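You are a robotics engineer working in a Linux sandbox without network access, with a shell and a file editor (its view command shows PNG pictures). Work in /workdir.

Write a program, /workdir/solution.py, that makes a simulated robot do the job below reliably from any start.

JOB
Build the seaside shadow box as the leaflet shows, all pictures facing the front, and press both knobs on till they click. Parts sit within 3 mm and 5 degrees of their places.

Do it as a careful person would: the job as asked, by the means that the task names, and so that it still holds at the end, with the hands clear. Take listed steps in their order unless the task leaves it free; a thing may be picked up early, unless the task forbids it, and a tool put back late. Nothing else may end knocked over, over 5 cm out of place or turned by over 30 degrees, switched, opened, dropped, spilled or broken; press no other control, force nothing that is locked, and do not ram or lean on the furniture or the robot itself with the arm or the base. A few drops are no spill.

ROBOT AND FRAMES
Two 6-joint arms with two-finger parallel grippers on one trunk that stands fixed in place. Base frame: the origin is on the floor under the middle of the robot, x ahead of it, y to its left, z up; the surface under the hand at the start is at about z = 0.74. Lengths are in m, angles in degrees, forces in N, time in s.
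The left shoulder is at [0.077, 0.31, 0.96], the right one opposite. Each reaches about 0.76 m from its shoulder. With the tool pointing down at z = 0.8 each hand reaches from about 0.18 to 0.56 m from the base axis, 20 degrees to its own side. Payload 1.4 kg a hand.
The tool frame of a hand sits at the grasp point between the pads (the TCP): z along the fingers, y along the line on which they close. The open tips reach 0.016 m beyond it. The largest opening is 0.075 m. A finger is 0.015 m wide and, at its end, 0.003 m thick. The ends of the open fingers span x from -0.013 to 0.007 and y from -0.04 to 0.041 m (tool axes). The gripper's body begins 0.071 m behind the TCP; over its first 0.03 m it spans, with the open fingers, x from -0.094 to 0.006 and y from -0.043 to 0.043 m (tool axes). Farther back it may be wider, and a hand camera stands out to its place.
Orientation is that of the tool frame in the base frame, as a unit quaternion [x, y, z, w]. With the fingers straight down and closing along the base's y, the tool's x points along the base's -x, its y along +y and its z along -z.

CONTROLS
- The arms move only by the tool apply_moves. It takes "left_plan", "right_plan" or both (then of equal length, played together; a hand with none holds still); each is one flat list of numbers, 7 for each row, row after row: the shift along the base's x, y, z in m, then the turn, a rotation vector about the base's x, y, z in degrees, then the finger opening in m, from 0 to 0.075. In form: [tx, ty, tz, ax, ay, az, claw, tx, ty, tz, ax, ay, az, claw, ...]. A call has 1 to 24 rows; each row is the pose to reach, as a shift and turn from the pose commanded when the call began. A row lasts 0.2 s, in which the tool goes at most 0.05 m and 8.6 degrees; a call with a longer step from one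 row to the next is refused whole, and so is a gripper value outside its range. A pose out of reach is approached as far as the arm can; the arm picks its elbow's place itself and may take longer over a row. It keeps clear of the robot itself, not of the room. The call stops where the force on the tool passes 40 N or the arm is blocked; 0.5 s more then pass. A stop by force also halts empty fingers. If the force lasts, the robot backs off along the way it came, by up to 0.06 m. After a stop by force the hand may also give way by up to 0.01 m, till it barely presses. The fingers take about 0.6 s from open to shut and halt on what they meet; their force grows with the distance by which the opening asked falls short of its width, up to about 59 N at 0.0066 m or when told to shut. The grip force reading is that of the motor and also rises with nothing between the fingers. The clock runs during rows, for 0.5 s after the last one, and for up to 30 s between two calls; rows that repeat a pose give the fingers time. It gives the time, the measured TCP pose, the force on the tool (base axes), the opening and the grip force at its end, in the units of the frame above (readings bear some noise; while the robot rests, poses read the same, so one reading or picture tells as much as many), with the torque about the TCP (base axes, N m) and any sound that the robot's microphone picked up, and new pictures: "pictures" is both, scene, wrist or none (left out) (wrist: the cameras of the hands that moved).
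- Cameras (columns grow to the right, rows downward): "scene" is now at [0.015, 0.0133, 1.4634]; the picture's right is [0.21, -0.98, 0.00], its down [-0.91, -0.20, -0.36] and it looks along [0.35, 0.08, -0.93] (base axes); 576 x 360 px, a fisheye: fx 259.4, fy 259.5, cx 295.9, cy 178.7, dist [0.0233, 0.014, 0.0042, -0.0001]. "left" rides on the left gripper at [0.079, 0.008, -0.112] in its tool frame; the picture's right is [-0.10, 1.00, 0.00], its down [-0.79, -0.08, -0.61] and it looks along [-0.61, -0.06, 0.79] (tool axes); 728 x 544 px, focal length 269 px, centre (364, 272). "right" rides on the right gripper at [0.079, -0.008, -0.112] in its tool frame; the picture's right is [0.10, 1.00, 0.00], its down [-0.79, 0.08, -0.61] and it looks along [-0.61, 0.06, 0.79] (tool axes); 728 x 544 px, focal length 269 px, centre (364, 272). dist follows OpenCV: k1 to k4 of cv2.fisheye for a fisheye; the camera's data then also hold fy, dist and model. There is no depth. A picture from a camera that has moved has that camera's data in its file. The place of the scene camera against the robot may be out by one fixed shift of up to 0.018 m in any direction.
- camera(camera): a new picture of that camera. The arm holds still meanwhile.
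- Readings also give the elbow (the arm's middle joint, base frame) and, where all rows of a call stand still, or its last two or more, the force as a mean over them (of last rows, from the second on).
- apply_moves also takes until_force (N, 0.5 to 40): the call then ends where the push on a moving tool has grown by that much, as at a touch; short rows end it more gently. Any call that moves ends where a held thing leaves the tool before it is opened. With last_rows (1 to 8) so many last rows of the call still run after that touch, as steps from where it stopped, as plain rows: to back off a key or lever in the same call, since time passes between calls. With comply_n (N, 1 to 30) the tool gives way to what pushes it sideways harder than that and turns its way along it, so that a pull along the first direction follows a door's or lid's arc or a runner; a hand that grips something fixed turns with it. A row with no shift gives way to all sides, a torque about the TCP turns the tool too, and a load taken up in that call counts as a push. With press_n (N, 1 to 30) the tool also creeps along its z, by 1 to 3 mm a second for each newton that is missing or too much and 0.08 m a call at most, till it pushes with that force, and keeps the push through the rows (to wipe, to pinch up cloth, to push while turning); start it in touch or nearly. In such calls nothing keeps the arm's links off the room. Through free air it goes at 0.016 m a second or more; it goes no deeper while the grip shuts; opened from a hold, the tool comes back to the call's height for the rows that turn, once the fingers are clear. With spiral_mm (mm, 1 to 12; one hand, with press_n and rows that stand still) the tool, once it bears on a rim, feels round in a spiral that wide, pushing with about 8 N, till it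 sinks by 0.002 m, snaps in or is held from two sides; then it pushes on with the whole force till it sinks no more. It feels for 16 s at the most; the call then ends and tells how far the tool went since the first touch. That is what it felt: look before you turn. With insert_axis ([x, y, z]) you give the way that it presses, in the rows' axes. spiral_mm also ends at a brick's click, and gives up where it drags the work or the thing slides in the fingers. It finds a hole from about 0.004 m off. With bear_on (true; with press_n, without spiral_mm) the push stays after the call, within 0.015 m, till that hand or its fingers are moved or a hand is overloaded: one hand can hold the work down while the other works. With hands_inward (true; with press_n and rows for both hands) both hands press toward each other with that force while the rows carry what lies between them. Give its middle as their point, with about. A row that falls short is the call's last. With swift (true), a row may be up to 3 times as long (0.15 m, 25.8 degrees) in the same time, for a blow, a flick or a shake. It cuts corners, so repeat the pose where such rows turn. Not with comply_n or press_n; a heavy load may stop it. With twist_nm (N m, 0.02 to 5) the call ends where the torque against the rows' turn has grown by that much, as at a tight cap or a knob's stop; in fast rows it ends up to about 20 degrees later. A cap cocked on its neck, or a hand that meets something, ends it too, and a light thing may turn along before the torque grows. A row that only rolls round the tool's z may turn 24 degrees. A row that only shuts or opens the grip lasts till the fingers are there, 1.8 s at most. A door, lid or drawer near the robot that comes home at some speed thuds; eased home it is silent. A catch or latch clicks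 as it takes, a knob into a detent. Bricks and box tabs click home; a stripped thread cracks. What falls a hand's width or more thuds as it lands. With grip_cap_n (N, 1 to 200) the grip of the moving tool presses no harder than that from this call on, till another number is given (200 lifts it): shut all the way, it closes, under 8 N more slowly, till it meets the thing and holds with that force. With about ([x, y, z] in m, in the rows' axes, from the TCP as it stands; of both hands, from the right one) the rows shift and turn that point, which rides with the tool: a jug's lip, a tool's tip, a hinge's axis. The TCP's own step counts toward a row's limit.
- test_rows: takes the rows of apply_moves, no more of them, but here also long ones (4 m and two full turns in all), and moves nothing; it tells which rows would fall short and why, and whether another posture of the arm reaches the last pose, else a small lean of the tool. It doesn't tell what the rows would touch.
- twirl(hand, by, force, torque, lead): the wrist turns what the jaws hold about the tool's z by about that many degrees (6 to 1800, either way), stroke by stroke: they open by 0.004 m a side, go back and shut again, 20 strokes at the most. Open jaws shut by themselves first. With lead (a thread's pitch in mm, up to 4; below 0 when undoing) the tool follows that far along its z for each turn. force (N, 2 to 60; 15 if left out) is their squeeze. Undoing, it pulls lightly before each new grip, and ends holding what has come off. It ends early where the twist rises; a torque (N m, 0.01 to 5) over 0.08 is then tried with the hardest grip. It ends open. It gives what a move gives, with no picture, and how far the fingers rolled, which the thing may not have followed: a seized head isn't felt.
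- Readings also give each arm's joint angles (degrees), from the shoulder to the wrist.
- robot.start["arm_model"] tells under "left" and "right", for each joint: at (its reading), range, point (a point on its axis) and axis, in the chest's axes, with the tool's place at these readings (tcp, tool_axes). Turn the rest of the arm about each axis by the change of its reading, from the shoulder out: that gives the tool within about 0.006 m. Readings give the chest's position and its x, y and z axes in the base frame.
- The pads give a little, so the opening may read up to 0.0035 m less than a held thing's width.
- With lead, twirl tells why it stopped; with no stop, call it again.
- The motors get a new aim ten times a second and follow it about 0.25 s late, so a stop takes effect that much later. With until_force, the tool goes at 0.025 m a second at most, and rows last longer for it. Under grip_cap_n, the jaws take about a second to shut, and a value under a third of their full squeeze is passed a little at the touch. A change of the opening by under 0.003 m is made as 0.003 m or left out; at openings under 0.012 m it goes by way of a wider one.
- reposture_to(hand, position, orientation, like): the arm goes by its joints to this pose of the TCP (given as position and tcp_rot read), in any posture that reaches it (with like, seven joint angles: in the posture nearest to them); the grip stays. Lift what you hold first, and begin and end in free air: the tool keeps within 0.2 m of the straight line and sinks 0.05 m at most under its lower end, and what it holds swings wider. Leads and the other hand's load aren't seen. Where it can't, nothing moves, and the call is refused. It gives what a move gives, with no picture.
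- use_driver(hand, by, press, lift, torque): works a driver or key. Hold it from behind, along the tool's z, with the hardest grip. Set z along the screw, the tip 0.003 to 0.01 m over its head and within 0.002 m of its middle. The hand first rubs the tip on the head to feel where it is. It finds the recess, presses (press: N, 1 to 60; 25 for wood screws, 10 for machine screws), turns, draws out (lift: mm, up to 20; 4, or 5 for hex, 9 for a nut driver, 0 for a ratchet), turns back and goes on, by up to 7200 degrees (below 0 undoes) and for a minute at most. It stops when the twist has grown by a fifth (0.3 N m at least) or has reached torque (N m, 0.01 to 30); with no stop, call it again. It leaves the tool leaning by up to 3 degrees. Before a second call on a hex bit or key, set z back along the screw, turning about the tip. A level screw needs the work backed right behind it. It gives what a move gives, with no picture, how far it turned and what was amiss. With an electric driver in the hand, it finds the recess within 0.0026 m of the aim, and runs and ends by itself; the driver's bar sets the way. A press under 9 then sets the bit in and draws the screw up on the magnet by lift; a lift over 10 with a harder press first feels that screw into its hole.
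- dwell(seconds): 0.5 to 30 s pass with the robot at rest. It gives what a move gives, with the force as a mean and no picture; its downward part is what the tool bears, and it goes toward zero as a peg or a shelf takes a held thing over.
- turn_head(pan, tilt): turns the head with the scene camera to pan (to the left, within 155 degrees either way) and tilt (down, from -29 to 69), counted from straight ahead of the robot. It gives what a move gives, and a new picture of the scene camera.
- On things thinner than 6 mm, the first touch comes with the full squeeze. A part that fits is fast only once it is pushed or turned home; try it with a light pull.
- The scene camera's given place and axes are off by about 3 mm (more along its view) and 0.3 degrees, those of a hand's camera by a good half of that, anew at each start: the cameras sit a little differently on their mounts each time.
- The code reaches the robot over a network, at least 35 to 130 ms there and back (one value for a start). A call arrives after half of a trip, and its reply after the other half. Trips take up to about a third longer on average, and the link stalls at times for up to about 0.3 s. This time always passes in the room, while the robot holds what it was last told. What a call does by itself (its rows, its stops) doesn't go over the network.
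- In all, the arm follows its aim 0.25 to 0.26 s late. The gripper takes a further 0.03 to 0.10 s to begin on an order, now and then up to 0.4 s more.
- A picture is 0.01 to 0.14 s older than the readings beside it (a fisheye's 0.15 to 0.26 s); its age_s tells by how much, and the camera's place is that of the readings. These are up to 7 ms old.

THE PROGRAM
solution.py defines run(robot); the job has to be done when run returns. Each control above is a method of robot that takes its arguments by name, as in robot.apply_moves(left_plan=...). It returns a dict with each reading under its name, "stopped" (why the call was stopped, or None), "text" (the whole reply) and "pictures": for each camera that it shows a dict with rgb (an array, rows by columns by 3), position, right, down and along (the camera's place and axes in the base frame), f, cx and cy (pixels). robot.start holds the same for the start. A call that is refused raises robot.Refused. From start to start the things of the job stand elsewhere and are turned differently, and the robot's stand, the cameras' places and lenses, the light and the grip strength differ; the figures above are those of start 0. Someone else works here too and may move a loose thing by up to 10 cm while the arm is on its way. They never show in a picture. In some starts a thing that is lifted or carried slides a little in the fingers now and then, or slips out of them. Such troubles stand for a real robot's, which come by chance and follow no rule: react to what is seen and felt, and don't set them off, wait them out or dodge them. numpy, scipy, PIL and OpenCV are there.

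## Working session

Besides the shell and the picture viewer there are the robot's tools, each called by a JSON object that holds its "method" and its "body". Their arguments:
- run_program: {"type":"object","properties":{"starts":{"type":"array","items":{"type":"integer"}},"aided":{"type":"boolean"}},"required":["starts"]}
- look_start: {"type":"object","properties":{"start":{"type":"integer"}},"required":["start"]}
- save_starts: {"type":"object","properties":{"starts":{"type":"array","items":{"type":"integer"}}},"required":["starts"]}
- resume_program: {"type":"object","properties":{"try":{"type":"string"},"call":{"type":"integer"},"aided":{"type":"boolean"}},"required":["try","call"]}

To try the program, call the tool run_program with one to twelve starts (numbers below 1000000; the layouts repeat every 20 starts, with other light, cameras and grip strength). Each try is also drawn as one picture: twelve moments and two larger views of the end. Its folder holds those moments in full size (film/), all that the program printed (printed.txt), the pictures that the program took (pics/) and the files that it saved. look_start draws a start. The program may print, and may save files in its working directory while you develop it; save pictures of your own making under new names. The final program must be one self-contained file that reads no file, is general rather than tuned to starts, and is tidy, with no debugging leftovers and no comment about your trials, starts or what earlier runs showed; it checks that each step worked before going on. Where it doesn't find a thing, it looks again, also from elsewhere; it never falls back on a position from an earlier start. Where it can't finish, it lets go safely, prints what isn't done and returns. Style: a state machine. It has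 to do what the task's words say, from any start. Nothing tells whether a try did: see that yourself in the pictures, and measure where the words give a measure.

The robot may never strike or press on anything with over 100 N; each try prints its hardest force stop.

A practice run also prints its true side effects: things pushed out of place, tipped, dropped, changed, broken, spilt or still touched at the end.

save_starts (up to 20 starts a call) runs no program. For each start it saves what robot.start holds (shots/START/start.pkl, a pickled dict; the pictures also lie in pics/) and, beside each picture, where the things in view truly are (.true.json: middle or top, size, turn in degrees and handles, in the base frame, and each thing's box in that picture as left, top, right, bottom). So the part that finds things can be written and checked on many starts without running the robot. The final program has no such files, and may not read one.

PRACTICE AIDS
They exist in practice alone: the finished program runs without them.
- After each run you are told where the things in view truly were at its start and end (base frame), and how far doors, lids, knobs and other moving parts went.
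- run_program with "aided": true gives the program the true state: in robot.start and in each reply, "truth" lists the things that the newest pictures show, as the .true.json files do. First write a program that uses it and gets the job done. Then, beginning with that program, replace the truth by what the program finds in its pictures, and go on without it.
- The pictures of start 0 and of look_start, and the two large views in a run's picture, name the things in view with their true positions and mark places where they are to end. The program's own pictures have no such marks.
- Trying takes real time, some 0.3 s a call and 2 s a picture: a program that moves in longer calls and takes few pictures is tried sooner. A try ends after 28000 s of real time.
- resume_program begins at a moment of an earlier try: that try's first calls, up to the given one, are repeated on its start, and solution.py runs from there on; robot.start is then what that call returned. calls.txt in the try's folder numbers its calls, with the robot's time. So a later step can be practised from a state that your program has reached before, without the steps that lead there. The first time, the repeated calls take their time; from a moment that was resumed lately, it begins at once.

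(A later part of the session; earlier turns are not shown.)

```bash
cd /workdir && cat src/80_job.py
```

```text
# ---------------------------------------------------------------------------
# The job, as a state machine: each state does one step and returns the next
# ---------------------------------------------------------------------------
class Job(Crew):
    """Builds the parts in, one after the other."""
    PECKS = ((0, 0), (0, 0), (0, 1.2), (0, -1.2), (2, 0), (-2, 0))
    MOST_STATES, MOST_TROUBLES, MOST_LEAN = 60, 5, 2.5

    def __init__(self, robot):
        super().__init__(robot)
        self.todo, self.borrowed, self.eyes, self.pinched = list(self.kit.parts), {}, [], []
        self.states = self.troubles = self.misses = self.clicks = self.shifts = 0
        self.part = self.grip = self.lift = self.fitting = self.mover = self.goal = None
        self.stand, self.shaken = np.eye(4), False

    def run(self):
        state = self.survey
        while state is not None:
            self.states += 1
            try:
                state = state()
            except (Trouble, self.robot.Refused) as trouble:
                print(f"Trouble: {trouble}.")
                self.troubles += 1
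                state = self.recover if self.troubles <= self.MOST_TROUBLES + 2 else self.give_up

    def spent(self):
        """Whether the present part has taken too many steps, or has given too much trouble."""
        return self.states > self.MOST_STATES or self.troubles > self.MOST_TROUBLES

    def leaning(self):
        """The cutouts that lean in their sockets."""
        return [part for part in self.kit.cutouts if part not in self.todo and tilt(part.local) > self.MOST_LEAN]

    def survey(self):
        """Finds everything with the scene camera; what stays hidden is sought with the hands' cameras."""
        kit = self.kit
        self.park(*self.arms.values())
        known = [thing for thing in kit.things() if thing.parent is None and thing is not kit.leaflet]
        for view in self.views():
            if known:
                for thing in known:
                    self.belief.loosen(thing, flat(2, 0.1 if thing in kit.knobs else 1))
                matches = self.study(view, known[0])
                kit.unknown += [thing for thing in known if not matches[thing].seen]
                known = []
            kit.seek_unknown(view)
            if not kit.unknown:
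                return self.choose if self.plan.homes else self.calibrate
        raise Trouble("not in sight: " + ", ".join(thing.name for thing in kit.unknown))

    def calibrate(self):
        """Each hand looks at its board and at the box, which tells how its joints are off."""
        boards = self.kit.boards
        for arm in reversed(self.arms.values()):
            self.park(self.other(arm))
            for thing in (boards[arm.side], self.kit.box):
                if self.visit(arm, self.plan.overlooks(arm, thing.pose()[:3, 3])):
                    self.find_fingers(arm, self.sight(arm, thing))
        self.plan.homes = {board: board.pose() for board in boards.values()}
        return self.choose

    def choose(self):
        """Decides what has to be done before the next part can be built in."""
        if self.held():
            part = self.held()
            fits = np.isfinite(self.plan.seat_option(part, part.local, BRUSH)[0])
            return self.put_back if self.spent() or self.misses > 1 else self.carry if fits else self.make_way
        if self.spent():
            return self.give_up
        if not self.todo:
            return self.tidy
        if any(self.pinched.count(part) < 2 for part in self.leaning()):
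            return self.straighten
        if self.shifts < 5 and not within(self.kit.box.pose(), self.stand, 0.015, 8):
            return self.arrange
        if self.shaken and self.todo[0] in (self.kit.parts[len(self.kit.cutouts)], self.kit.lid):
            return self.review
        return self.prepare

    def arrange(self):
        """Sends the box to where all the remaining parts can be built in, unless it stands well enough."""
        box = self.kit.box
        inertia = 3 + 2 * self.shifts + len(self.kit.with_riders(box))
        self.stand, self.mover, self.goal = box.pose(), box, self.plan.box_goal(self.todo, inertia)
        if self.goal is None:
            return self.choose
        self.shifts += 1
        return self.drag

    def prepare(self):
        """Chooses the grip for the next part. Its board is drawn nearer first if it is hard to reach."""
        part = self.part = self.todo[0]
        if np.isinf(self.plan.pick_costs(part, 6.5).min()):
            self.mover, self.goal = part.board, self.plan.board_goal(part.board, self.todo)
            if self.goal is not None:
                return self.drag
            if np.isinf(self.plan.pick_costs(part).min()):
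                raise Trouble(f"the {part.name} cannot be reached")
        choice = self.plan.grip_for(part)
        if choice is None:
            return self.make_way
        self.grip, self.lift = choice
        return self.pick

    def make_way(self):
        """Sends the box to another place, since the next part cannot be built in where it stands."""
        self.mover, self.goal = self.kit.box, self.plan.box_goal(self.todo)
        if self.goal is not None:
            return self.drag
        if self.held():
            return self.put_back
        raise Trouble(f"there is no place for the box at which the {self.todo[0].name} goes in")

    def drag(self):
        """Slides the box or a board over the table toward its goal."""
        thing, belief = self.mover, self.belief
        passengers = [part for part in self.kit.loose() if self.kit.lies_on(thing, part.pose()[:3, 3])]
        if thing is self.kit.box:
            self.shaken = True
        else:
            self.borrowed.setdefault(thing, thing.pose())
        with belief.riding(passengers, thing):
            haul = self.plan.haul(thing, self.plan.track(thing, self.goal))
            if haul is None:
                raise Trouble(f"the {thing.name} cannot be gripped")
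            arm, grip, thickness, count = haul
            self.park(self.other(arm))
            if not self.take_hold(arm, thing, grip, 0.035, thickness, thickness + PICK_GAP):
                return self.choose
            track, held = self.plan.track(thing, self.goal)[:count], inverse(thing.pose()) @ arm.pose()
            try:
                arm.tow(track, held, thing.mesh.footprint())
            finally:
                belief.put(thing, None, levelled(arm.pose() @ inverse(held)), flat(6, 4))
        arm.jaws(thickness + PICK_GAP)
        arm.rise(0.035)
        self.sight(arm, thing)
        return self.choose

    def pick(self):
        """Takes a part and lifts it clear. One that already stands in its seat is only set right."""
        part, kit = self.part, self.kit
        arm, base = self.arms[part.side], part.parent
        opening = self.plan.opening(part, part.pose() @ self.grip, self.lift)
        if not self.take_hold(arm, part, self.grip, self.lift, part.thickness, opening):
            return self.choose
        if base is None:
            part.holder = inverse(part.board.pose()) @ part.pose()
        if base is kit.box:
            seat = min((part.seat @ turned for turned in part.turns), key=lambda T: gap(T, part.local)[1])
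            self.fitting, self.eyes = Fitting(arm, part, base, seat, part.entry, self.lift), [arm]
        self.todo, self.misses = [part] + [other for other in self.todo if other is not part], 0
        self.belief.attach(part, arm.tool)
        self.loosen_in_hand(part, (0.3, 3, 0.3), (3, 0.5, 3))
        centred = sigmas(0.15, (2, 0, 3) if part in kit.knobs else (1, 0, 0.2))
        self.belief.steer(part, inverse(self.grip), inverse(part.local) @ shift(*PINCH), slice(1, 6, 2), centred)
        if base is kit.box:
            return self.insert
        self.clicks = arm.clicks
        arm.rise(part.depth + 0.018, pace=0.004)
        self.belief.loosen(part.board, flat(1, 0.5))
        self.check_grip(arm, part)
        return self.choose

    def check_grip(self, arm, part):
        if not arm.holds(part.thickness):
            raise Trouble(f"the {part.name} has slipped out of the fingers")

    def carry(self):
        """Brings the part above its seat."""
        part = self.held()
        arm = self.arms[part.side]
        _, seat, hover = self.plan.seat_option(part, part.local, BRUSH)
        fitting = self.fitting = Fitting(arm, part, self.kit.box, seat, part.entry, hover)
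        heights = np.arange(hover, (PIN_TOP + 14) * MM - seat[2, 3], 0.005)
        fitting.hover = max([z for z in heights if arm.solve(fitting.aim(z))[1] > 4], default=hover)
        if self.hover_over(fitting) and np.isfinite(self.plan.seat_option(part, part.local, BRUSH)[0]):
            return self.insert
        return self.choose

    def put_back(self):
        """Brings the part above the place from which it was taken."""
        part = self.held()
        self.fitting = Fitting(self.arms[part.side], part, part.board, part.holder, part.depth, part.depth + 0.03)
        return self.insert if self.hover_over(self.fitting) or self.hover_over(self.fitting) else self.give_up

    def hover_over(self, fitting):
        """Takes the part to where its way down starts and sees how it is held. Tells whether that place still holds."""
        arm, part = fitting.arm, fitting.part
        aimed = fitting.aim(fitting.hover)
        self.travel(arm, shift(z=0.004) @ aimed)
        self.check_grip(arm, part)
        self.sight(arm, fitting.base)
        if not within(fitting.aim(fitting.hover), aimed, 0.015, 6):
            return False
        self.loosen_in_hand(part, (1.5, 0.05, 4), (0.3, 4, 0.1))
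        self.eyes = [self.other(arm), arm]
        if not (part.upright and self.post_watcher(fitting)):
            self.eyes = [arm]
            self.park(self.other(arm))
            self.check(fitting, self.eyes)
        return within(fitting.aim(fitting.hover), aimed, 0.015, 6)

    def insert(self):
        """Lines the part up just above its socket, grooves or pins, and lowers it home."""
        fitting = self.fitting
        arm, part = fitting.arm, fitting.part
        for offset in self.PECKS:
            if not fitting.engaged():
                fitting.approach()
                for _ in range(3):
                    arm.settle(fitting.aim(fitting.entry + 5 * MM), fitting.foot(), sigmas((2, 2, 2.5), 1.5), 3)
                    error = fitting.errors()
                    self.check_grip(arm, part)
                    self.check(fitting, self.eyes)
                    if np.abs(fitting.errors() - error).max() < 3 * MM:
                        break
                fitting.enter(offset)
            fitting.lower(offset)
            self.check_grip(arm, part)
            self.belief.loosen(fitting.base, flat(1, 0.5))
            self.loosen_in_hand(part, (0.5, 0.1, 0.5), (0.7, 1.5, 0.2))
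            self.check(fitting, self.eyes)
            if fitting.seated():
                return self.press if part in self.kit.knobs and fitting.base is self.kit.box else self.release
        if fitting.engaged():
            return self.release
        self.misses += 1
        raise Trouble(f"the {part.name} does not go in")

    def press(self):
        """Presses the held knob on."""
        self.bear_down(self.fitting.arm.pose(), self.fitting.foot())
        return self.release

    def poke(self):
        """Presses a knob that has not clicked yet with the closed fingertips."""
        arm, knob = self.fitting.arm, self.fitting.part
        hand = pose(matrix=arm.pose()[:3, :3]) @ shift(*-PINCH)

        def above(height):
            return shift(*apply(knob.pose(), (0, 0, knob.height + height))) @ hand

        arm.jaws(0.0)
        for height in (7 * MM, 3 * MM):
            self.check(self.fitting, [arm])
            arm.settle(above(height), PINCH, sigmas(1, 1.5), 4)
        self.bear_down(above(0), PINCH)
        arm.rise(0.02, pace=0.006)
        arm.jaws(knob.thickness + PICK_GAP)
        if arm.clicks == self.clicks:
            raise Trouble(f"the {knob.name} does not click")
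        return self.inspect

    def bear_down(self, goal, point):
        """Presses harder and harder until there is a click."""
        arm = self.fitting.arm
        for newtons in (3, 8, 13, 18, 22, 26):
            if arm.clicks == self.clicks:
                arm.push(goal, point, newtons)
        arm.push(goal, point, 1)
        arm.relax()

    def release(self):
        """Lets go of the part and draws back."""
        fitting = self.fitting
        arm, part, height = fitting.arm, fitting.part, max(fitting.height(), 0)
        lift = max(self.lift, fitting.hover if fitting.entry < 0.02 else 0)
        if part in self.kit.cutouts:
            fitting.square()
        arm.jaws(self.plan.opening(part, arm.pose(), lift))
        self.belief.put(part, fitting.base, shift(z=height / 2) @ fitting.seat,
                        sigmas((0.5, 0.5, 1.5 + height / MM / 2), (1.5, 1, 0.7)))
        self.belief.loosen(fitting.base, flat(1, 0.5))
        self.shaken = True
        arm.rise(lift, pace=0.006)
        return self.inspect

    def inspect(self):
        """Checks that the part sits in its place."""
        fitting, kit = self.fitting, self.kit
        part, matches = fitting.part, self.check(fitting, self.eyes)
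        if any(match.missing for match in matches) and not any(match.clear for match in matches):
            self.belief.loosen(part, sigmas((1, 1, 10), (2, 3, 1)))
            matches = self.check(fitting, self.eyes)
            if not any(match.seen for match in matches):
                raise Trouble(f"the {part.name} is not seen in its place")
        if fitting.base is not kit.box:
            if not part.upright:
                self.belief.attach(part, None)
            return self.choose
        if part in kit.knobs and fitting.arm.clicks == self.clicks and fitting.engaged():
            return self.poke
        lean = np.degrees(rotation_vector(inverse(fitting.seat) @ part.local)[0]) if part in kit.cutouts else 0
        standing = fitting.seat @ turn("x", np.clip(lean, -5, 5))
        if not within(part.local, standing, 2.5 * MM, 4):
            raise Trouble(f"the {part.name} does not sit right")
        self.belief.put(part, kit.box, standing, IN_SLOT)
        self.todo.remove(part)
        self.states = self.troubles = 0
        return self.choose

    def review(self):
        """Looks down into the box to see which cutouts lean in their sockets."""
        arm, box = self.arms[self.todo[0].side], self.kit.box
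        self.shaken = False
        self.park(self.other(arm))
        if self.visit(arm, self.plan.overlooks(arm, box.pose()[:3, 3], 0.24, 1.0)):
            view = self.sight(arm, box)
            for cutout in self.kit.cutouts:
                self.fit_lean(view, cutout)
        return self.choose

    def straighten(self):
        """Chooses a grip with which to stand a leaning cutout upright again, if the fingers can get at it."""
        self.part = min(self.leaning(), key=self.pinched.count)
        self.pinched.append(self.part)
        cost, self.grip, self.lift = min(self.plan.pick_options(self.part), key=by_first)
        return self.pick if np.isfinite(cost) else self.choose

    def tidy(self):
        """Pushes back a board that was pulled far from its place, and draws the hands away."""
        for board, home in self.borrowed.items():
            if gap(board.pose(), home)[0] > 0.035:
                self.mover, self.goal = board, home
                return self.drag
        self.park(*self.arms.values())
        print("The shadow box is built, and both knobs have clicked.")
        for part in self.leaning():
            print(f"Not done: the {part.name} still leans in its socket.")

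    def recover(self):
        """Gets the hands clear after a step went wrong, so that the table can be looked over anew."""
        for arm in self.arms.values():
            part = self.load(arm)
            arm.jaws(arm.opening)
            if part and arm.holds(part.thickness):
                if self.fitting and self.fitting.part is part and self.fitting.engaged():
                    return self.give_up if self.spent() else self.insert
            else:
                self.let_go(arm)
                self.kit.unknown += [part] if part else []
            self.back_off(arm)
        return self.choose if self.spent() else self.survey

    def give_up(self):
        """Sets down what is held, draws the hands away, and tells what is not done."""
        for arm in self.free_first(self.arms.values()) * 2:
            with contextlib.suppress(Trouble, self.robot.Refused):
                if self.load(arm):
                    self.creep(arm, -0.005, lambda clearance: clearance < 4 * MM)
                self.let_go(arm)
                self.back_off(arm)
                self.park(arm)
        print("Not done: " + (", ".join(part.name for part in self.todo) or "pushing the board back") + ".")


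def run(robot):
    Job(robot).run()
```

```bash
cd /workdir && cat src/75_crew.py src/50_belief.py
```

```text
# ---------------------------------------------------------------------------
# Both arms together: looking at things, getting to them, taking hold of them
# ---------------------------------------------------------------------------
class Crew:
    """The arms, the cameras, and what is believed of the things on the table."""

    def __init__(self, robot):
        self.robot, self.belief = robot, Belief()
        self.arms = {side: Arm(robot, self.belief, side) for side in ("left", "right")}
        self.head = self.belief.add(Thing("head camera", None, None, np.eye(4)), sigmas(10, 0.3))
        self.kit = Kit(self.belief)
        self.plan = Planner(self.kit, self.arms)

    def other(self, arm):
        return next(other for other in self.arms.values() if other is not arm)

    def load(self, arm):
        return next((part for part in self.kit.parts if part.parent is arm.tool), None)

    def held(self):
        """The part that is in either hand, if any."""
        return next(filter(None, map(self.load, self.arms.values())), None)

    def free_first(self, arms):
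        return sorted(arms, key=lambda arm: self.load(arm) is not None)

    def screens(self):
        return [item for arm in self.arms.values() for item in arm.items() + arm.links()]

    def snap(self, arm):
        """A new view from a hand's camera."""
        shot = self.robot.camera(camera=arm.side)["pictures"][arm.side]
        arm.joints.read(camera_pose(shot) @ inverse(arm.mount))
        return View(self.belief, hand_picture(shot), arm.camera, self.screens)

    def overview(self, pan, tilt):
        """A new view from the scene camera."""
        picture, place = overhead_picture(self.robot.turn_head(pan=pan, tilt=tilt)["pictures"]["scene"])
        self.belief.put(self.head, None, place, sigmas(10, 0.3))
        return View(self.belief, picture, self.head)

    def views(self):
        """Views of the whole table: from the head at several gazes, then from each free hand."""
        for gaze in ((0, 58), (15, 62), (-15, 62), (0, 48)):
            yield self.overview(*gaze)
        for arm in self.arms.values():
            for y in (0.3, 0.05):
                if not self.load(arm) and self.visit(arm, self.plan.overlooks(arm, (0.4, y * arm.outward, TABLE_Z))):
                    yield self.snap(arm)
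            self.park(arm)

    def study(self, view, anchor, without=None):
        """Fits the belief to the things that stand on the table, the anchor first. Gives each one's Match."""
        things, unused = self.kit.things(), (without, self.kit.leaflet, self.kit.pane, self.held())
        aside = [thing for thing in things if thing in unused]
        return view.study([anchor] + [thing for thing in things if thing not in (anchor, *aside)], aside)

    def locate(self, view, anchor, without=None):
        """Studies a hand camera's view. Gives a merit: 0 if the anchor is not in it, over 1 if all matches well.

        If things match poorly, the hand may be farther off than was thought, or the anchor may have been moved.
        """
        before = self.belief.state()
        best = 0, before
        for attempt in range(3):
            self.belief.restore(before)
            if attempt == 1:
                self.belief.loosen(view.camera.parent, sigmas(5, 1.5))
            if attempt == 2 and not self.kit.seek(view, anchor, anchor.pose()[:3, 3], 0.12):
                break
            matches = self.study(view, anchor, without)
            merit = matches[anchor].seen * (matches[anchor].share + overall(matches) - 0.1 * attempt)
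            best = max(best, (merit, self.belief.state()), key=by_first)
            if matches[anchor].clear and overall(matches) >= 0.5:
                break
        self.belief.restore(best[1])
        return best[0]

    def look(self, arm, anchor, without=None):
        """A studied view from a hand's camera, and whether the anchor is in it.

        A picture that surprises may show the arm still on its way, so it is taken again at rest.
        """
        before, expected = self.belief.state(), inverse(arm.pose()) @ anchor.pose()
        view = self.snap(arm)
        merit = self.locate(view, anchor, without)
        if merit < 0.95 or not within(inverse(arm.pose()) @ anchor.pose(), expected, 0.01, 3):
            self.belief.restore(before)
            arm.wait()
            view = self.snap(arm)
            merit = self.locate(view, anchor, without)
        return view, merit > 0

    def spot(self, view, part):
        """Fits one part to a view, and gives its Match. A loose part is searched for if it has been moved."""
        others = [thing for thing in self.kit.things() if thing is not part]
        if part.parent is None:
            self.belief.loosen(part, flat(1.5, 0.1 if part in self.kit.knobs else 1))
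            match = view.study([part], others, axis=np.array([0, 0, 1.0]))[part]
            if not match.clear and self.kit.seek(view, part, part.pose()[:3, 3], 0.12):
                match = view.study([part], others)[part]
            return match
        if part is self.kit.pane and view.camera is self.arms[part.side].camera:
            return Match()
        edge_on = part.upright and part.parent is view.camera.parent
        axis = (part.parent if part is self.held() else part).pose()[:3, 1]
        return view.study([part], others, 0 if edge_on else None, axis)[part]

    def fit_lean(self, view, cutout):
        """Fits a cutout in the box to a view. It may stand upright, or lean on either wall of its socket."""
        others = [thing for thing in self.kit.things() if thing is not cutout]
        before, fits = self.belief.state(), []
        for angle in (0, 4.5, -4.5):
            self.belief.restore(before)
            self.belief.put(cutout, self.kit.box, cutout.seat @ turn("x", angle), IN_SLOT)
            match = view.study([cutout], others, 0)[cutout]
            fits.append((match.share * match.clear - 0.03 * (angle != 0), self.belief.state()))
        self.belief.restore(max(fits, key=by_first)[1])

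    def sight(self, arm, thing):
        """Looks at a thing, or at what it stands in, and makes sure that it is there."""
        base = thing.parent or thing
        if base in self.kit.parts:
            view, _ = self.look(arm, self.kit.nearest(base.pose()[:3, 3]), base)
            found = self.spot(view, base).seen
        else:
            view, found = self.look(arm, base)
        if not found:
            raise Trouble(f"the {thing.name} is not in sight")
        return view

    def find_fingers(self, arm, view):
        """Fits the camera's place on the hand to the outline of the open fingers."""
        arm.tool.mesh = arm.fingers()
        close_up = View(self.belief, view.picture, arm.camera, lambda: arm.items()[2:])
        return close_up.study([arm.tool], self.kit.things(), doubt=3)[arm.tool].seen

    def reach(self, arm, goal, opening=None):
        """Takes a hand to a pose if there is a way that is clear of the room and of the other arm. Tells whether."""
        part, other = self.load(arm), self.other(arm)
        if within(arm.pose(), goal, 0.001, 0.3) and opening in (None, arm.opening):
            return True
        probes = with_load(part, part.local) if part else hand_probes(max(arm.opening, opening or 0))
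        company = other.balls(other.joints.angles)
        room = min(0.04, apart(arm.balls(arm.joints.angles), company) - 0.005)
        if apart(arm.balls(arm.solve(goal)[0]), company) > room:
            for path in itertools.islice(arm.routes(goal, self.plan.obstacles(arm, [part]), probes), 12):
                if all(apart(arm.balls(angles), company) > room for angles in path):
                    arm.drive(path, opening=opening, rest=2)
                    return True
        return False

    def visit(self, arm, goals):
        """Takes a hand to the first of some poses that it can reach. Tells whether there was one."""
        return any(self.reach(arm, goal) for goal in itertools.islice(goals, 6))

    def parked(self, arm):
        return gap(arm.pose(), arm.berth)[0] < 0.04

    def park(self, *arms):
        """Draws arms back beside their shoulders, where they are out of the way."""
        for arm in self.free_first(arms) * 2:
            if not self.parked(arm):
                self.reach(arm, arm.berth)
        if not all(map(self.parked, arms)):
            raise Trouble("there is no clear way back for the hands")

    def travel(self, arm, goal, opening=None):
        """Takes a hand to a pose; the other arm is parked if it is in the way."""
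        if not self.reach(arm, goal, opening):
            self.park(self.other(arm))
            if not self.reach(arm, goal, opening):
                raise Trouble(f"there is no clear way for the {arm.side} hand")

    def creep(self, arm, step, enough):
        """Moves a hand straight up or down, as far as it reaches, till the clearance round it is enough."""
        part, height = self.load(arm), 0
        probes = with_load(part, part.local) if part else hand_probes(arm.opening)
        obstacles = self.plan.obstacles(arm, [part])
        while abs(height) < 0.3 and not enough(obstacles.clearance(shift(z=height) @ arm.pose(), probes)):
            if arm.solve(shift(z=height + step) @ arm.pose())[1] < 1:
                break
            height += step
        if height:
            arm.rise(height, pace=0.005)

    def back_off(self, arm):
        if not self.parked(arm):
            self.creep(arm, 0.01, lambda clearance: clearance > 0.02)

    def let_go(self, arm):
        if arm.opening == 0:
            arm.jaws(min(arm.width + 0.012, 0.075))
        if self.load(arm):
            self.belief.attach(self.load(arm), None)

    def take_hold(self, arm, thing, grip, lift, thickness, opening):
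        """Closes the hand on a thing at a grip in its frame. Gives False if the thing has moved away meanwhile."""
        aimed = thing.pose() @ grip
        self.travel(arm, shift(z=lift) @ aimed, opening)
        self.sight(arm, thing)
        if not within(thing.pose() @ grip, aimed, 0.012, 8):
            return False
        aimed, across = thing.pose() @ grip, (opening - thickness) / MM / 9
        arm.settle(shift(z=lift) @ aimed, PINCH, sigmas((3, across, 6), 1.5), 4)
        arm.glide([shift(z=0.002) @ aimed], pace=0.006)
        self.sight(arm, thing)
        if not within(thing.pose() @ grip, aimed, 0.006, 6):
            arm.rise(lift)
            return False
        for higher in (0, 2.5 * MM):
            arm.settle(shift(z=higher) @ thing.pose() @ grip, PINCH, sigmas((1.5, 0.7, 1.5), (1.0, 1.5, 0.7)), 6)
            arm.jaws(0.0)
            if arm.holds(thickness):
                return True
            closed = arm.width
            arm.jaws(opening)
            self.sight(arm, thing)
            if closed < thickness or not within(thing.pose() @ grip, aimed, 0.006, 6):
                break
        raise Trouble(f"the fingers closed to {closed / MM:.1f} mm on the {thing.name}")

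    def loosen_in_hand(self, part, mm, degrees):
        """The held part may have slid in the fingers by so much, along and about the tool's axes."""
        self.belief.loosen(part, sigmas(mm, degrees), inverse(part.local) @ shift(*PINCH))

    def post_watcher(self, fitting):
        """Brings the free hand's camera to where it sees the face of the held plate. Tells whether it does."""
        watcher = self.other(fitting.arm)
        posts = iter(self.plan.lookouts(watcher, fitting.arm, fitting.part, fitting.aim(0)))
        for _ in range(3):
            if self.visit(watcher, posts):
                view, found = self.look(watcher, fitting.base)
                if found and self.spot(view, fitting.part).seen:
                    return True
        return False

    def check(self, fitting, eyes):
        """Looks at a part and its base with the cameras of some arms. Gives the part's Match in each picture."""
        matches = []
        for arm in eyes:
            view, found = self.look(arm, fitting.base, fitting.part)
            if found:
                matches.append(self.spot(view, fitting.part))
        if not matches:
            raise Trouble(f"the {fitting.base.name} is not in sight")
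        return matches


# ---------------------------------------------------------------------------
# The belief: where everything is, and how surely (one Kalman filter)
# ---------------------------------------------------------------------------
def sigmas(mm, degrees):
    """Standard deviations of a step, from shifts in mm and turns in degrees (one for all, or one per axis)."""
    return np.r_[np.broadcast_to(mm, 3) * MM, np.radians(np.broadcast_to(degrees, 3))]


def flat(mm, degrees):
    """Standard deviations for a thing that stands on a level surface."""
    return sigmas((mm, mm, 0.1), (0.03, 0.03, degrees))


class Thing:
    """Anything with a pose against a parent (None for the base frame)."""

    def __init__(self, name, mesh, parent, local):
        self.name, self.mesh, self.parent, self.local = name, mesh, parent, local
        self.slopes, self.span = np.eye(6), None

    def pose(self):
        return self.local if self.parent is None else self.parent.pose() @ self.local

    def item(self):
        return self.mesh, self.pose()

    def advance(self, step):
        self.local = self.local @ nudge(step)

    def rides_on(self, other):
        return self is other or (self.parent is not None and self.parent.rides_on(other))


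class Joints(Thing):
    """The tool's pose as the motors read it, corrected by an offset for each joint."""

    def __init__(self, chain, shoulder):
        super().__init__("joints", None, shoulder, np.eye(4))
        self.chain, self.offsets = chain, np.zeros(6)
        self.reading, self.angles, self.places = chain.tool, chain.rest, None

    def advance(self, step):
        self.offsets = self.offsets + np.degrees(step)
        self.local, self.places, self.slopes = self.chain.forward(self.angles + self.offsets)

    def read(self, reading):
        self.reading, self.angles = reading, self.chain.solve(reading)[0]
        self.advance(np.zeros(6))


class Belief:
    """The things, and the joint covariance of a small step of each against its parent."""

    def __init__(self):
        self.things, self.spread = [], np.zeros((0, 0))

    def add(self, thing, sigma):
        size = len(self.spread)
        thing.span, self.spread = slice(size, size + 6), np.pad(self.spread, (0, 6))
        self.things.append(thing)
        self.loosen(thing, sigma)
        return thing

    def loosen(self, thing, sigma, about=np.eye(4)):
        """The thing may have moved by so much, about a frame given in its own."""
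        root = adjoint(about) * sigma
        self.spread[thing.span, thing.span] += root @ root.T

    def fade(self, thing, share, sigma):
        """Keeps only a share of what is known of the thing's step."""
        self.spread[thing.span] *= share
        self.spread[:, thing.span] *= share
        self.loosen(thing, sigma * np.sqrt(1 - share ** 2))

    def put(self, thing, parent, local, sigma):
        thing.parent, thing.local = parent, local
        self.fade(thing, 0, sigma)

    def slopes(self, thing):
        """The thing's step, in its own frame, for a unit of each unknown."""
        result, back, link = np.zeros((6, len(self.spread))), inverse(thing.pose()), thing
        while link is not None:
            result[:, link.span] = adjoint(back @ link.pose()) @ link.slopes
            link = link.parent
        return result

    def slopes_from(self, viewer, thing):
        """The thing's step against a viewer, in the viewer's frame."""
        return adjoint(inverse(viewer.pose()) @ thing.pose()) @ self.slopes(thing) - self.slopes(viewer)

    def attach(self, thing, parent):
        """From now on the thing rides on another parent."""
        before, place = self.slopes(thing), thing.pose()
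        thing.parent, thing.local = parent, place if parent is None else inverse(parent.pose()) @ place
        change = np.eye(len(self.spread))
        change[thing.span] += before - self.slopes(thing)
        self.spread = change @ self.spread @ change.T

    @contextlib.contextmanager
    def riding(self, things, carrier):
        """For a while, some loose things ride on a carrier."""
        for thing in things:
            self.attach(thing, carrier)
        try:
            yield
        finally:
            for thing in things:
                self.attach(thing, None)

    def gain(self, rows, noise):
        return self.spread @ rows.T @ np.linalg.inv(rows @ self.spread @ rows.T + np.diag(np.square(noise)))

    def tell(self, rows, surprise, noise):
        """Takes in a measurement: rows times the unknowns are surprise, give or take noise."""
        gain = self.gain(rows, noise)
        self.advance(gain @ surprise)
        self.spread = self.spread - gain @ rows @ self.spread

    def steer(self, thing, local, about, axes, sigma):
        """The thing is now at a new pose against its parent, as far as some axes of a frame in it go."""
        rows = np.zeros((6, len(self.spread)))
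        rows[:, thing.span] = adjoint(inverse(about))
        self.tell(rows[axes], step_of(inverse(thing.local @ about) @ local @ about)[axes], sigma[axes])

    def advance(self, step):
        for thing in self.things:
            thing.advance(step[thing.span])

    def state(self):
        return self.spread.copy(), [dict(vars(thing)) for thing in self.things]

    def restore(self, state):
        self.spread = state[0].copy()
        for thing, values in zip(self.things, state[1]):
            vars(thing).update(values)
```

```bash
cd /workdir && cat src/55_view.py src/65_kit.py
```

```text
# ---------------------------------------------------------------------------
# Seeing: fitting the belief to one picture, and searching it for a thing
# ---------------------------------------------------------------------------
class Match:
    """How well a thing's edges lay on a picture: the number of points, and the share that agreed."""

    def __init__(self, agreement=()):
        self.count = len(agreement)
        self.share = float(np.mean(agreement)) if self.count else 0.0
        self.seen = self.count >= 10 and self.share >= 0.4
        self.clear = self.seen and self.share >= 0.55
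        self.missing = self.count >= 20 and not self.seen


def overall(matches):
    """The share of all the matched things' points that agreed."""
    return np.average([match.share for match in matches.values()], weights=[match.count + 1e-9 for match in matches.values()])


class View:
    """One picture, the camera that took it, and a function that lists the items that may hide parts of it."""

    def __init__(self, belief, picture, camera, screens=list):
        self.belief, self.picture, self.camera, self.screens, self.fields = belief, picture, camera, screens, {}

    def corners(self, thing):
        """Some of the thing's corners that lie in the picture, in the camera's frame."""
        lens, corners = self.picture.lens, thing.mesh.packed().corners
        points = apply(inverse(self.camera.pose()) @ thing.pose(), corners[::1 + len(corners) // 60])
        pixels = lens.project(points)
        return points[(points[:, 2] > 0.03) & (pixels >= 0).all(1) & (pixels < (lens.width, lens.height)).all(1)]

    def doubt(self, thing):
        """How many pixels the thing may be off in the picture (one standard deviation)."""
        points, moves = self.corners(thing), self.belief.slopes_from(self.camera, thing)
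        if not len(points):
            return 0.0
        spread = moves @ self.belief.spread @ moves.T
        rows = [pixel_slopes(points, axis, self.picture.lens.f) for axis in np.eye(2)]
        return np.sqrt(max(((slopes @ spread) * slopes).sum(1).mean() for slopes in rows))

    def field(self, shrink):
        """The directions of the picture's edges, save where something screens it."""
        if shrink not in self.fields:
            lens, real = self.picture.level(shrink)
            hidden = (render(self.screens(), self.camera.pose(), lens, 1)[1] >= 0).astype(np.uint8)
            self.fields[shrink] = direction_field(real) * (cv2.dilate(hidden, disc_kernel(2)) == 0)[..., None]
        return self.fields[shrink]

    def slide(self, things, move, reach, shrink):
        """Draws the things, after a move, and slides the drawing over the picture by up to reach pixels.

        Gives the best score, the shift in pixels, and the middle of the things' edges in the
        camera's frame; or None if they are not in view.
        """
        lens, camera = self.picture.level(shrink)[0], self.camera.pose()
        items = [(thing.mesh, move @ thing.pose()) for thing in things]
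        window = window_round(items, camera, lens, 3)
        if window is None:
            return None
        crop = lens.cropped(*window)
        colour, owner, nearness = render(items, camera, crop)
        own = (owner >= 0).astype(np.uint8)
        template = direction_field(features(colour)) * cv2.dilate(own, disc_kernel(1))[..., None]
        weight = (template ** 2).sum(2)
        v, u = np.nonzero((weight > 0.3) & (own > 0))
        if len(u) < 8:
            return None
        r, (x0, y0, x1, y1) = int(np.ceil(reach / shrink)), window
        area = np.pad(self.field(shrink), ((r, r), (r, r), (0, 0)))[y0:y1 + 2 * r, x0:x1 + 2 * r]
        scores = sum(cv2.matchTemplate(area[..., k:k + 3].copy(), template[..., k:k + 3].copy(), cv2.TM_CCORR)
                     for k in (0, 3))
        _, best, _, place = cv2.minMaxLoc(scores / weight.sum())
        middle = crop.rays([[u.mean(), v.mean()]])[0] / nearness[v, u].mean()
        return best, (np.array(place) - r) * float(shrink), middle

    def span(self, thing, place):
        """The thing's size in the picture, in pixels, if it were at a pose."""
        size = np.ptp(thing.mesh.packed().corners, axis=0).max()
        return size * self.picture.lens.f / gap(place, self.camera.pose())[0]

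    def rough_step(self, things, axis):
        """A first step that lays the things roughly on the picture, by a turn about an axis and a shift."""
        lens, camera, place = self.picture.lens, self.camera.pose(), things[0].pose()
        moves = self.belief.slopes_from(self.camera, things[0])
        turning = axis @ camera[:3, :3] @ moves[3:]
        count = int(np.degrees(np.sqrt(turning @ self.belief.spread @ turning)))
        reach, shrink = min(3 * self.doubt(things[0]), 90), 2 if self.span(things[0], place) > 180 else 1
        best, step = -np.inf, np.zeros(len(turning))
        for angle in np.radians(2.5) * np.arange(-count, count + 1):
            spin = pose(place[:3, 3], rotation(axis * angle)) @ shift(*-place[:3, 3])
            found = self.slide(things, spin, reach, shrink)
            if found and found[0] > best:
                best, pixels, middle = found
                before = apply(inverse(spin @ camera) @ camera, middle)
                rows = np.vstack([pixel_slopes(before, np.eye(2), lens.f) @ moves, turning])
                surprise = np.r_[(lens.project(middle) - lens.project(before))[0] + pixels, angle]
                step = self.belief.gain(rows, (0.7, 0.7, np.radians(0.7))) @ surprise
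        return step

    def study(self, things, others=(), doubt=None, axis=None):
        """Fits the belief to the things' edges, the first thing being the main one. Gives each thing's Match.

        doubt is how many pixels that thing may be off, and axis the one about which it may be turned the most.
        """
        belief, matches = self.belief, {thing: Match() for thing in things}
        things = [thing for thing in things if len(self.corners(thing))]
        if not things:
            return matches
        before, prior = belief.state(), np.linalg.inv(belief.spread)
        step, information = np.zeros(len(prior)), 0
        if doubt is None:
            doubt = self.doubt(things[0])
            if doubt > 3.5:
                step = self.rough_step(things, self.camera.pose()[:3, 2] if axis is None else axis)
        levels = [(2, 4), (1, 3), (1, 2)]
        if self.span(things[0], things[0].pose()) < 120:
            levels = [(1, 4), (1, 3), (1, 2)]
        elif doubt > 2.5:
            levels = [(4, 4), (2, 4), (2, 3), (1, 3), (1, 2)]
        for shrink, reach in levels:
            belief.restore(before)
            belief.advance(step)
            camera = self.camera.pose()
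            edges = Edges(self.picture, camera, [thing.item() for thing in things],
                          [thing.item() for thing in others], self.screens(), shrink, reach)
            if not edges.count:
                continue
            maps = np.array([belief.slopes_from(self.camera, thing) for thing in things])
            blurs = [self.blur(inverse(camera) @ thing.pose()) for thing in things]
            result = edges.solve(maps, blurs, prior, step, [True] * len(things))
            if (shrink, reach) == levels[-1]:
                matches.update({thing: Match(result[2][edges.item == k]) for k, thing in enumerate(things)})
                result = edges.solve(maps, blurs, prior, step, [matches[thing].seen for thing in things])
                information = result[1]
            step = result[0]
        belief.restore(before)
        if any(match.seen for match in matches.values()):
            belief.advance(step)
            belief.spread = np.linalg.inv(prior + information)
        return matches

    def blur(self, place):
        """The spread of a thing's pose that one picture leaves, for faults of the lens and of the model."""
        root = adjoint(place) * sigmas(0.1 + 0.25 * np.linalg.norm(place[:3, 3]) / self.picture.lens.f / MM, 0.08)
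        return root @ root.T

    def on_level(self, pixels, z):
        """Where the rays through the pixels meet a height."""
        camera = self.camera.pose()
        rays = self.picture.lens.rays(pixels) @ camera[:3, :3].T
        return camera[:3, 3] + rays * ((z - camera[2, 3]) / np.minimum(rays[:, 2], -0.05))[:, None]

    def slid(self, things, guess, distance, shrink):
        """The best match of the things when the first is slid over its level from a guess: score and pose."""
        camera, lens = self.camera.pose(), self.picture.lens
        reach = min(distance * lens.f / gap(guess, camera)[0], 120)
        found = self.slide(things, guess @ inverse(things[0].pose()), reach, shrink)
        if not found:
            return -1.0, guess
        middle = apply(camera, found[2])
        return found[0], shift(*self.on_level(lens.project(found[2]) + found[1], middle[2])[0] - middle) @ guess

    def search(self, things, guesses, distance, sigma, others=(), keep=4):
        """Seeks the first thing, with those riding on it, within a distance of the guessed poses.

        If it is found the belief takes it in. Gives its Match.
        """
        belief, thing = self.belief, things[0]
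        span = self.span(thing, guesses[0]) if guesses else 0
        shrink = 4 if span > 200 else 2 if span > 50 else 1
        ranked = sorted((self.slid(things, guess, distance, shrink) for guess in guesses), key=lambda pair: -pair[0])
        ranked = sorted((self.slid(things, guess, 0.02, max(shrink // 2, 1)) for _, guess in ranked[:3 * keep]),
                        key=lambda pair: -pair[0])
        before, tried = belief.state(), []
        best = 0, Match(), before
        for _, guess in ranked:
            if len(tried) < keep and not any(within(guess, other, 0.01, 8) for other in tried):
                tried.append(guess)
                belief.restore(before)
                belief.put(thing, None, guess, sigma)
                matches = self.study(things, others, doubt=3 if shrink > 2 else 0)
                if matches[thing].seen and overall(matches) > best[0]:
                    best = overall(matches), matches[thing], belief.state()
        belief.restore(best[2])
        return best[1]

    def red_spots(self, z, diameter):
        """The places, on a level, of red patches of about that size."""
        rgb = cv2.GaussianBlur(self.picture.rgb, (0, 0), 0.7).astype(np.float32)
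        red = (rgb[..., 0] > 1.75 * rgb[..., 1] + 8) & (rgb[..., 0] > 1.6 * rgb[..., 2] + 8)
        count, _, stats, middles = cv2.connectedComponentsWithStats(red.astype(np.uint8))
        if count < 2:
            return []
        places, camera = self.on_level(middles[1:], z), self.camera.pose()
        across = diameter * self.picture.lens.f / ((places - camera[:3, 3]) @ camera[:3, 2])
        fill = stats[1:, cv2.CC_STAT_AREA] / across ** 2
        return list(places[(fill > 0.2) & (fill < 2.6)])


# ---------------------------------------------------------------------------
# The things of the job, and the ways to hold them
# ---------------------------------------------------------------------------
PINCH = np.array([1.4 * MM, 0, FINGER_TIP])


def at(x, y, z=0.0, yaw=0.0):
    """A level pose, given in mm and degrees."""
    return shift(x * MM, y * MM, z * MM) @ turn("z", yaw)


def grips_at(place, offsets=(0,), leans=(0,), yaws=(0, 180)):
    """Tool poses that pinch across a place's y, each with how awkward it is. The fingertips reach down to the place."""
    return [(place @ at(offset, 0, 5.2 * abs(np.sin(np.radians(lean))), yaw) @ turn("y", lean) @ DOWN @ shift(*-PINCH),
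             0.09 * abs(lean) + 0.1 * abs(offset)) for offset in offsets for lean in leans for yaw in yaws]


class Part(Thing):
    """A thing to be built in.

    seat is its pose in the box, and turns are the yaws under which it looks the same. entry is how far
    above the seat it meets its socket, grooves or pins, and depth how deep it stands in its holder.
    """

    def __init__(self, name, mesh, side, grips, thickness, seat, entry, depth=0.0, turns=(0,)):
        super().__init__(name, mesh, None, np.eye(4))
        self.side, self.seat, self.turns = side, seat, [turn("z", yaw) for yaw in turns]
        self.thickness, self.entry, self.depth = thickness * MM, entry * MM, depth * MM
        self.height, self.sole = mesh.packed().corners[:, 2].max(), mesh.corners[mesh.corners[:, 2] < 0.1 * MM]
        self.skin = np.pad(mesh.skin(), ((0, 0), (0, 1)))
        self.tolerance = sigmas((0.6, 0.5, 2.0), (1.0, 0.7, min(np.degrees(MM / np.ptp(self.skin[:, 0])), 2)))
        body, own = hand_probes(0), Obstacles([(mesh, np.eye(4))])
        self.grips = [(grip, cost) for grip, cost in grips if own.clearance(grip, body[body[:, 3] > 0]) > 0.012]
        self.upright, self.board, self.holder = depth > 0, None, None


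IN_SLOT = sigmas((0.25, 0.2, 0.15), (1.0, 0.15, 0.3))
LOOSE = sigmas((10, 10, 6), (5, 5, 8))


class Kit:
    """Everything on the table. The parts are listed in the leaflet's order."""

    def __init__(self, belief):
        self.belief, self.parts = belief, []
        self.box, self.leaflet = self.add("box", box_mesh()), self.add("leaflet", leaflet_mesh())
        leans = (0, 15, -15, 30, -30, 45, -45)
        slots = [(holder, length, 9.5) for _, length, holder, _, _, _ in CUTOUTS.values()]
        slots += [(holder, 100, HOLDER_DEPTH) for holder in SIDE_HOLDERS]
        long_slots = [(holder, 152, HOLDER_DEPTH) for holder in (SKY_HOLDER, PANE_HOLDER)]
        self.boards = {"left": self.add("cutout board", board_mesh(slots)),
                       "right": self.add("panel board", board_mesh(long_slots, RAILS))}

        for name, (mesh, _, holder, socket, height, offsets) in CUTOUTS.items():
            grips = grips_at(at(0, 0, height), offsets, leans[:5])
            self.stand(Part(name, mesh, "left", grips, 4, at(*socket, FLOOR_TOP), SOCKET_DEPTH, 9.5), holder)
        self.cutouts = list(self.parts)
        grooves, grips = POST_TOP - FLOOR_TOP, grips_at(at(0, 0, 66), (0, 15, -15), leans, (0,))
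        for name, x, holder in zip(("left side panel", "right side panel"), (-82.4, 82.4), SIDE_HOLDERS):
            seat = at(x, 0, FLOOR_TOP, 90)
            self.stand(Part(name, side_mesh(), "left", grips, 4, seat, grooves, HOLDER_DEPTH, (0, 180)), holder)
        grips = grips_at(at(0, 0, 67), (0, 15, -15, 35, -35), leans)
        for name, mesh, y, holder in (("sky", sky_mesh(), 56.4, SKY_HOLDER), ("pane", pane_mesh(), -56.4, PANE_HOLDER)):
            self.stand(Part(name, mesh, "right", grips, 4, at(0, y, FLOOR_TOP), grooves, HOLDER_DEPTH), holder)
        self.pane = self.parts[-1]
        self.lid = Part("top frame", lid_mesh(), "right", grips_at(at(0, 0, 11), (0, 12, -12), leans[:5], (0,)), 14,
                        at(0, 0, POST_TOP), PIN_TOP - POST_TOP, turns=(0, 180))
        lid_top = POST_TOP + LID_THICKNESS
        grips = [(grip, awkward + height / 2) for height in (4, 8)
                 for grip, awkward in grips_at(at(0, 0, height), (0,), leans[:5], (0, 15))]
        self.knobs = [Part(name, knob_mesh(), "right", grips, 18, at(*pin, lid_top), PIN_TOP - lid_top,
                           turns=range(0, 360, 30)) for name, pin in zip(("front knob", "back knob"), PINS)]
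        self.parts += [belief.add(part, LOOSE) for part in (self.lid, *self.knobs)]
        for part in (self.lid, *self.knobs):
            part.board = self.boards["right"]
        self.unknown = [*self.boards.values(), self.box, self.leaflet, self.lid, *self.knobs]

        posts = [at(80 * x, 54 * y, POST_TOP - 16, yaw) for x, y in rectangle(-1, 1, -1, 1) for yaw in (0, 90)]
        self.handles = {self.box: [(post, 16 * MM) for post in posts],
                        self.boards["left"]: [(at(*holder, BOARD_TOP + 3), 10.7 * MM) for holder, _, _ in slots],
                        self.boards["right"]: [(at(x, y, BOARD_TOP + 3, 90), 8 * MM) for x in RAILS for y in (-35, -85)]}

    def add(self, name, mesh):
        return self.belief.add(Thing(name, mesh, None, np.eye(4)), LOOSE)

    def stand(self, part, holder):
        part.board, part.holder = self.boards[part.side], at(*holder, BOARD_TOP)
        part.parent, part.local = part.board, part.holder
        self.parts.append(self.belief.add(part, IN_SLOT))

    def with_riders(self, thing):
        return [thing] + [part for part in self.parts if part is not thing and part.rides_on(thing)]

    def things(self):
        """The things whose places are known."""
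        return [thing for thing in (self.box, *self.boards.values(), self.leaflet, *self.parts)
                if not any(thing.rides_on(other) for other in self.unknown)]

    def level(self, place):
        """The height of the surface, board or table, at a place."""
        for board in self.boards.values():
            if self.lies_on(board, place):
                return TABLE_Z + BOARD_TOP * MM
        return TABLE_Z

    def lies_on(self, board, place):
        known = board in self.boards.values() and board not in self.unknown
        return known and np.abs(apply(inverse(board.pose()), place)[:2]).max() < 0.14

    def nearest(self, place):
        """The box or board that is nearest to a place."""
        return min((self.box, *self.boards.values()),
                   key=lambda thing: (not self.lies_on(thing, place), np.linalg.norm(thing.pose()[:3, 3] - place)))

    def loose(self):
        """The parts that lie about by themselves."""
        return [part for part in self.parts if part.parent is None and part not in self.unknown]

    def seek(self, view, thing, middle, distance):
        """Searches a picture for a thing within a distance of a place. Tells whether it was found."""
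        things, upright = self.with_riders(thing), turn("z", -90)
        others = [other for other in self.things() if other not in things]
        if thing in self.knobs:
            spots = [spot for spot in view.red_spots(TABLE_Z + 0.018, 0.018)
                     if np.hypot(*(spot - middle)[:2]) < distance and not self.crowded(spot, others)]
            guesses, reach, sigma = [shift(*spot[:2], self.level(spot)) for spot in spots], 0.005, flat(4, 0.1)
        else:
            if thing is self.lid:
                yaws, z, sigma = range(0, 180, 12), TABLE_Z + 0.012, LOOSE
            else:
                yaws, z, sigma = range(0, 360, 12) if thing is self.box else range(-15, 16, 5), TABLE_Z, flat(10, 8)
                if thing is self.box and thing not in self.unknown:
                    yaws = heading(thing.pose()) + 90 + np.arange(-48, 49, 8)
            spots = np.arange(-int(distance / 0.18), int(distance / 0.18) + 1) * 0.2
            guesses = [shift(middle[0], middle[1] + y, z) @ turn("z", yaw) @ upright for yaw in yaws for y in spots]
            reach = min(distance, 0.17)
        found = view.search(things, guesses, reach, sigma, others).seen
        if found and thing in self.unknown:
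            self.unknown.remove(thing)
        return found

    def seek_unknown(self, view):
        """Searches a picture for the things whose places are unknown: the boards first, the rest from where they lie."""
        left, right = self.boards.values()
        for board, y in ((left, 0.25), (right, -0.33)):
            if board in self.unknown:
                self.seek(view, board, np.array([0.41, y, TABLE_Z]), 0.2)
        if left not in self.unknown and right not in self.unknown:
            middle, tray = (left.pose()[:3, 3] + right.pose()[:3, 3]) / 2, right.pose()[:3, 3]
            places = {self.box: (middle, 0.2), self.leaflet: (middle + (0.2, 0, 0), 0.17), self.lid: (tray, 0.2)}
            for thing, (place, distance) in {**places, **dict.fromkeys(self.knobs, (tray, 0.3))}.items():
                if thing in self.unknown:
                    self.seek(view, thing, place, distance)
        for part in self.parts:
            if part.upright and part in self.unknown and self.box not in self.unknown:
                self.seek_plate(view, part)

    def seek_plate(self, view, part):
        """Checks whether a lost plate has stayed in its holder or has sunk into its seat."""
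        before, others = self.belief.state(), self.things()
        for base, local in ((part.board, part.holder), (self.box, part.seat)):
            self.belief.put(part, base, local, IN_SLOT)
            if view.study([part], others)[part].clear:
                self.unknown.remove(part)
                return
            self.belief.restore(before)

    def crowded(self, spot, others):
        """Whether a red patch there belongs to another knob or to a cutout."""
        return any(np.hypot(*(spot - thing.pose()[:3, 3])[:2]) < (0.012 if thing in self.knobs else 0.05)
                   for thing in others if thing in self.knobs + self.cutouts)
```

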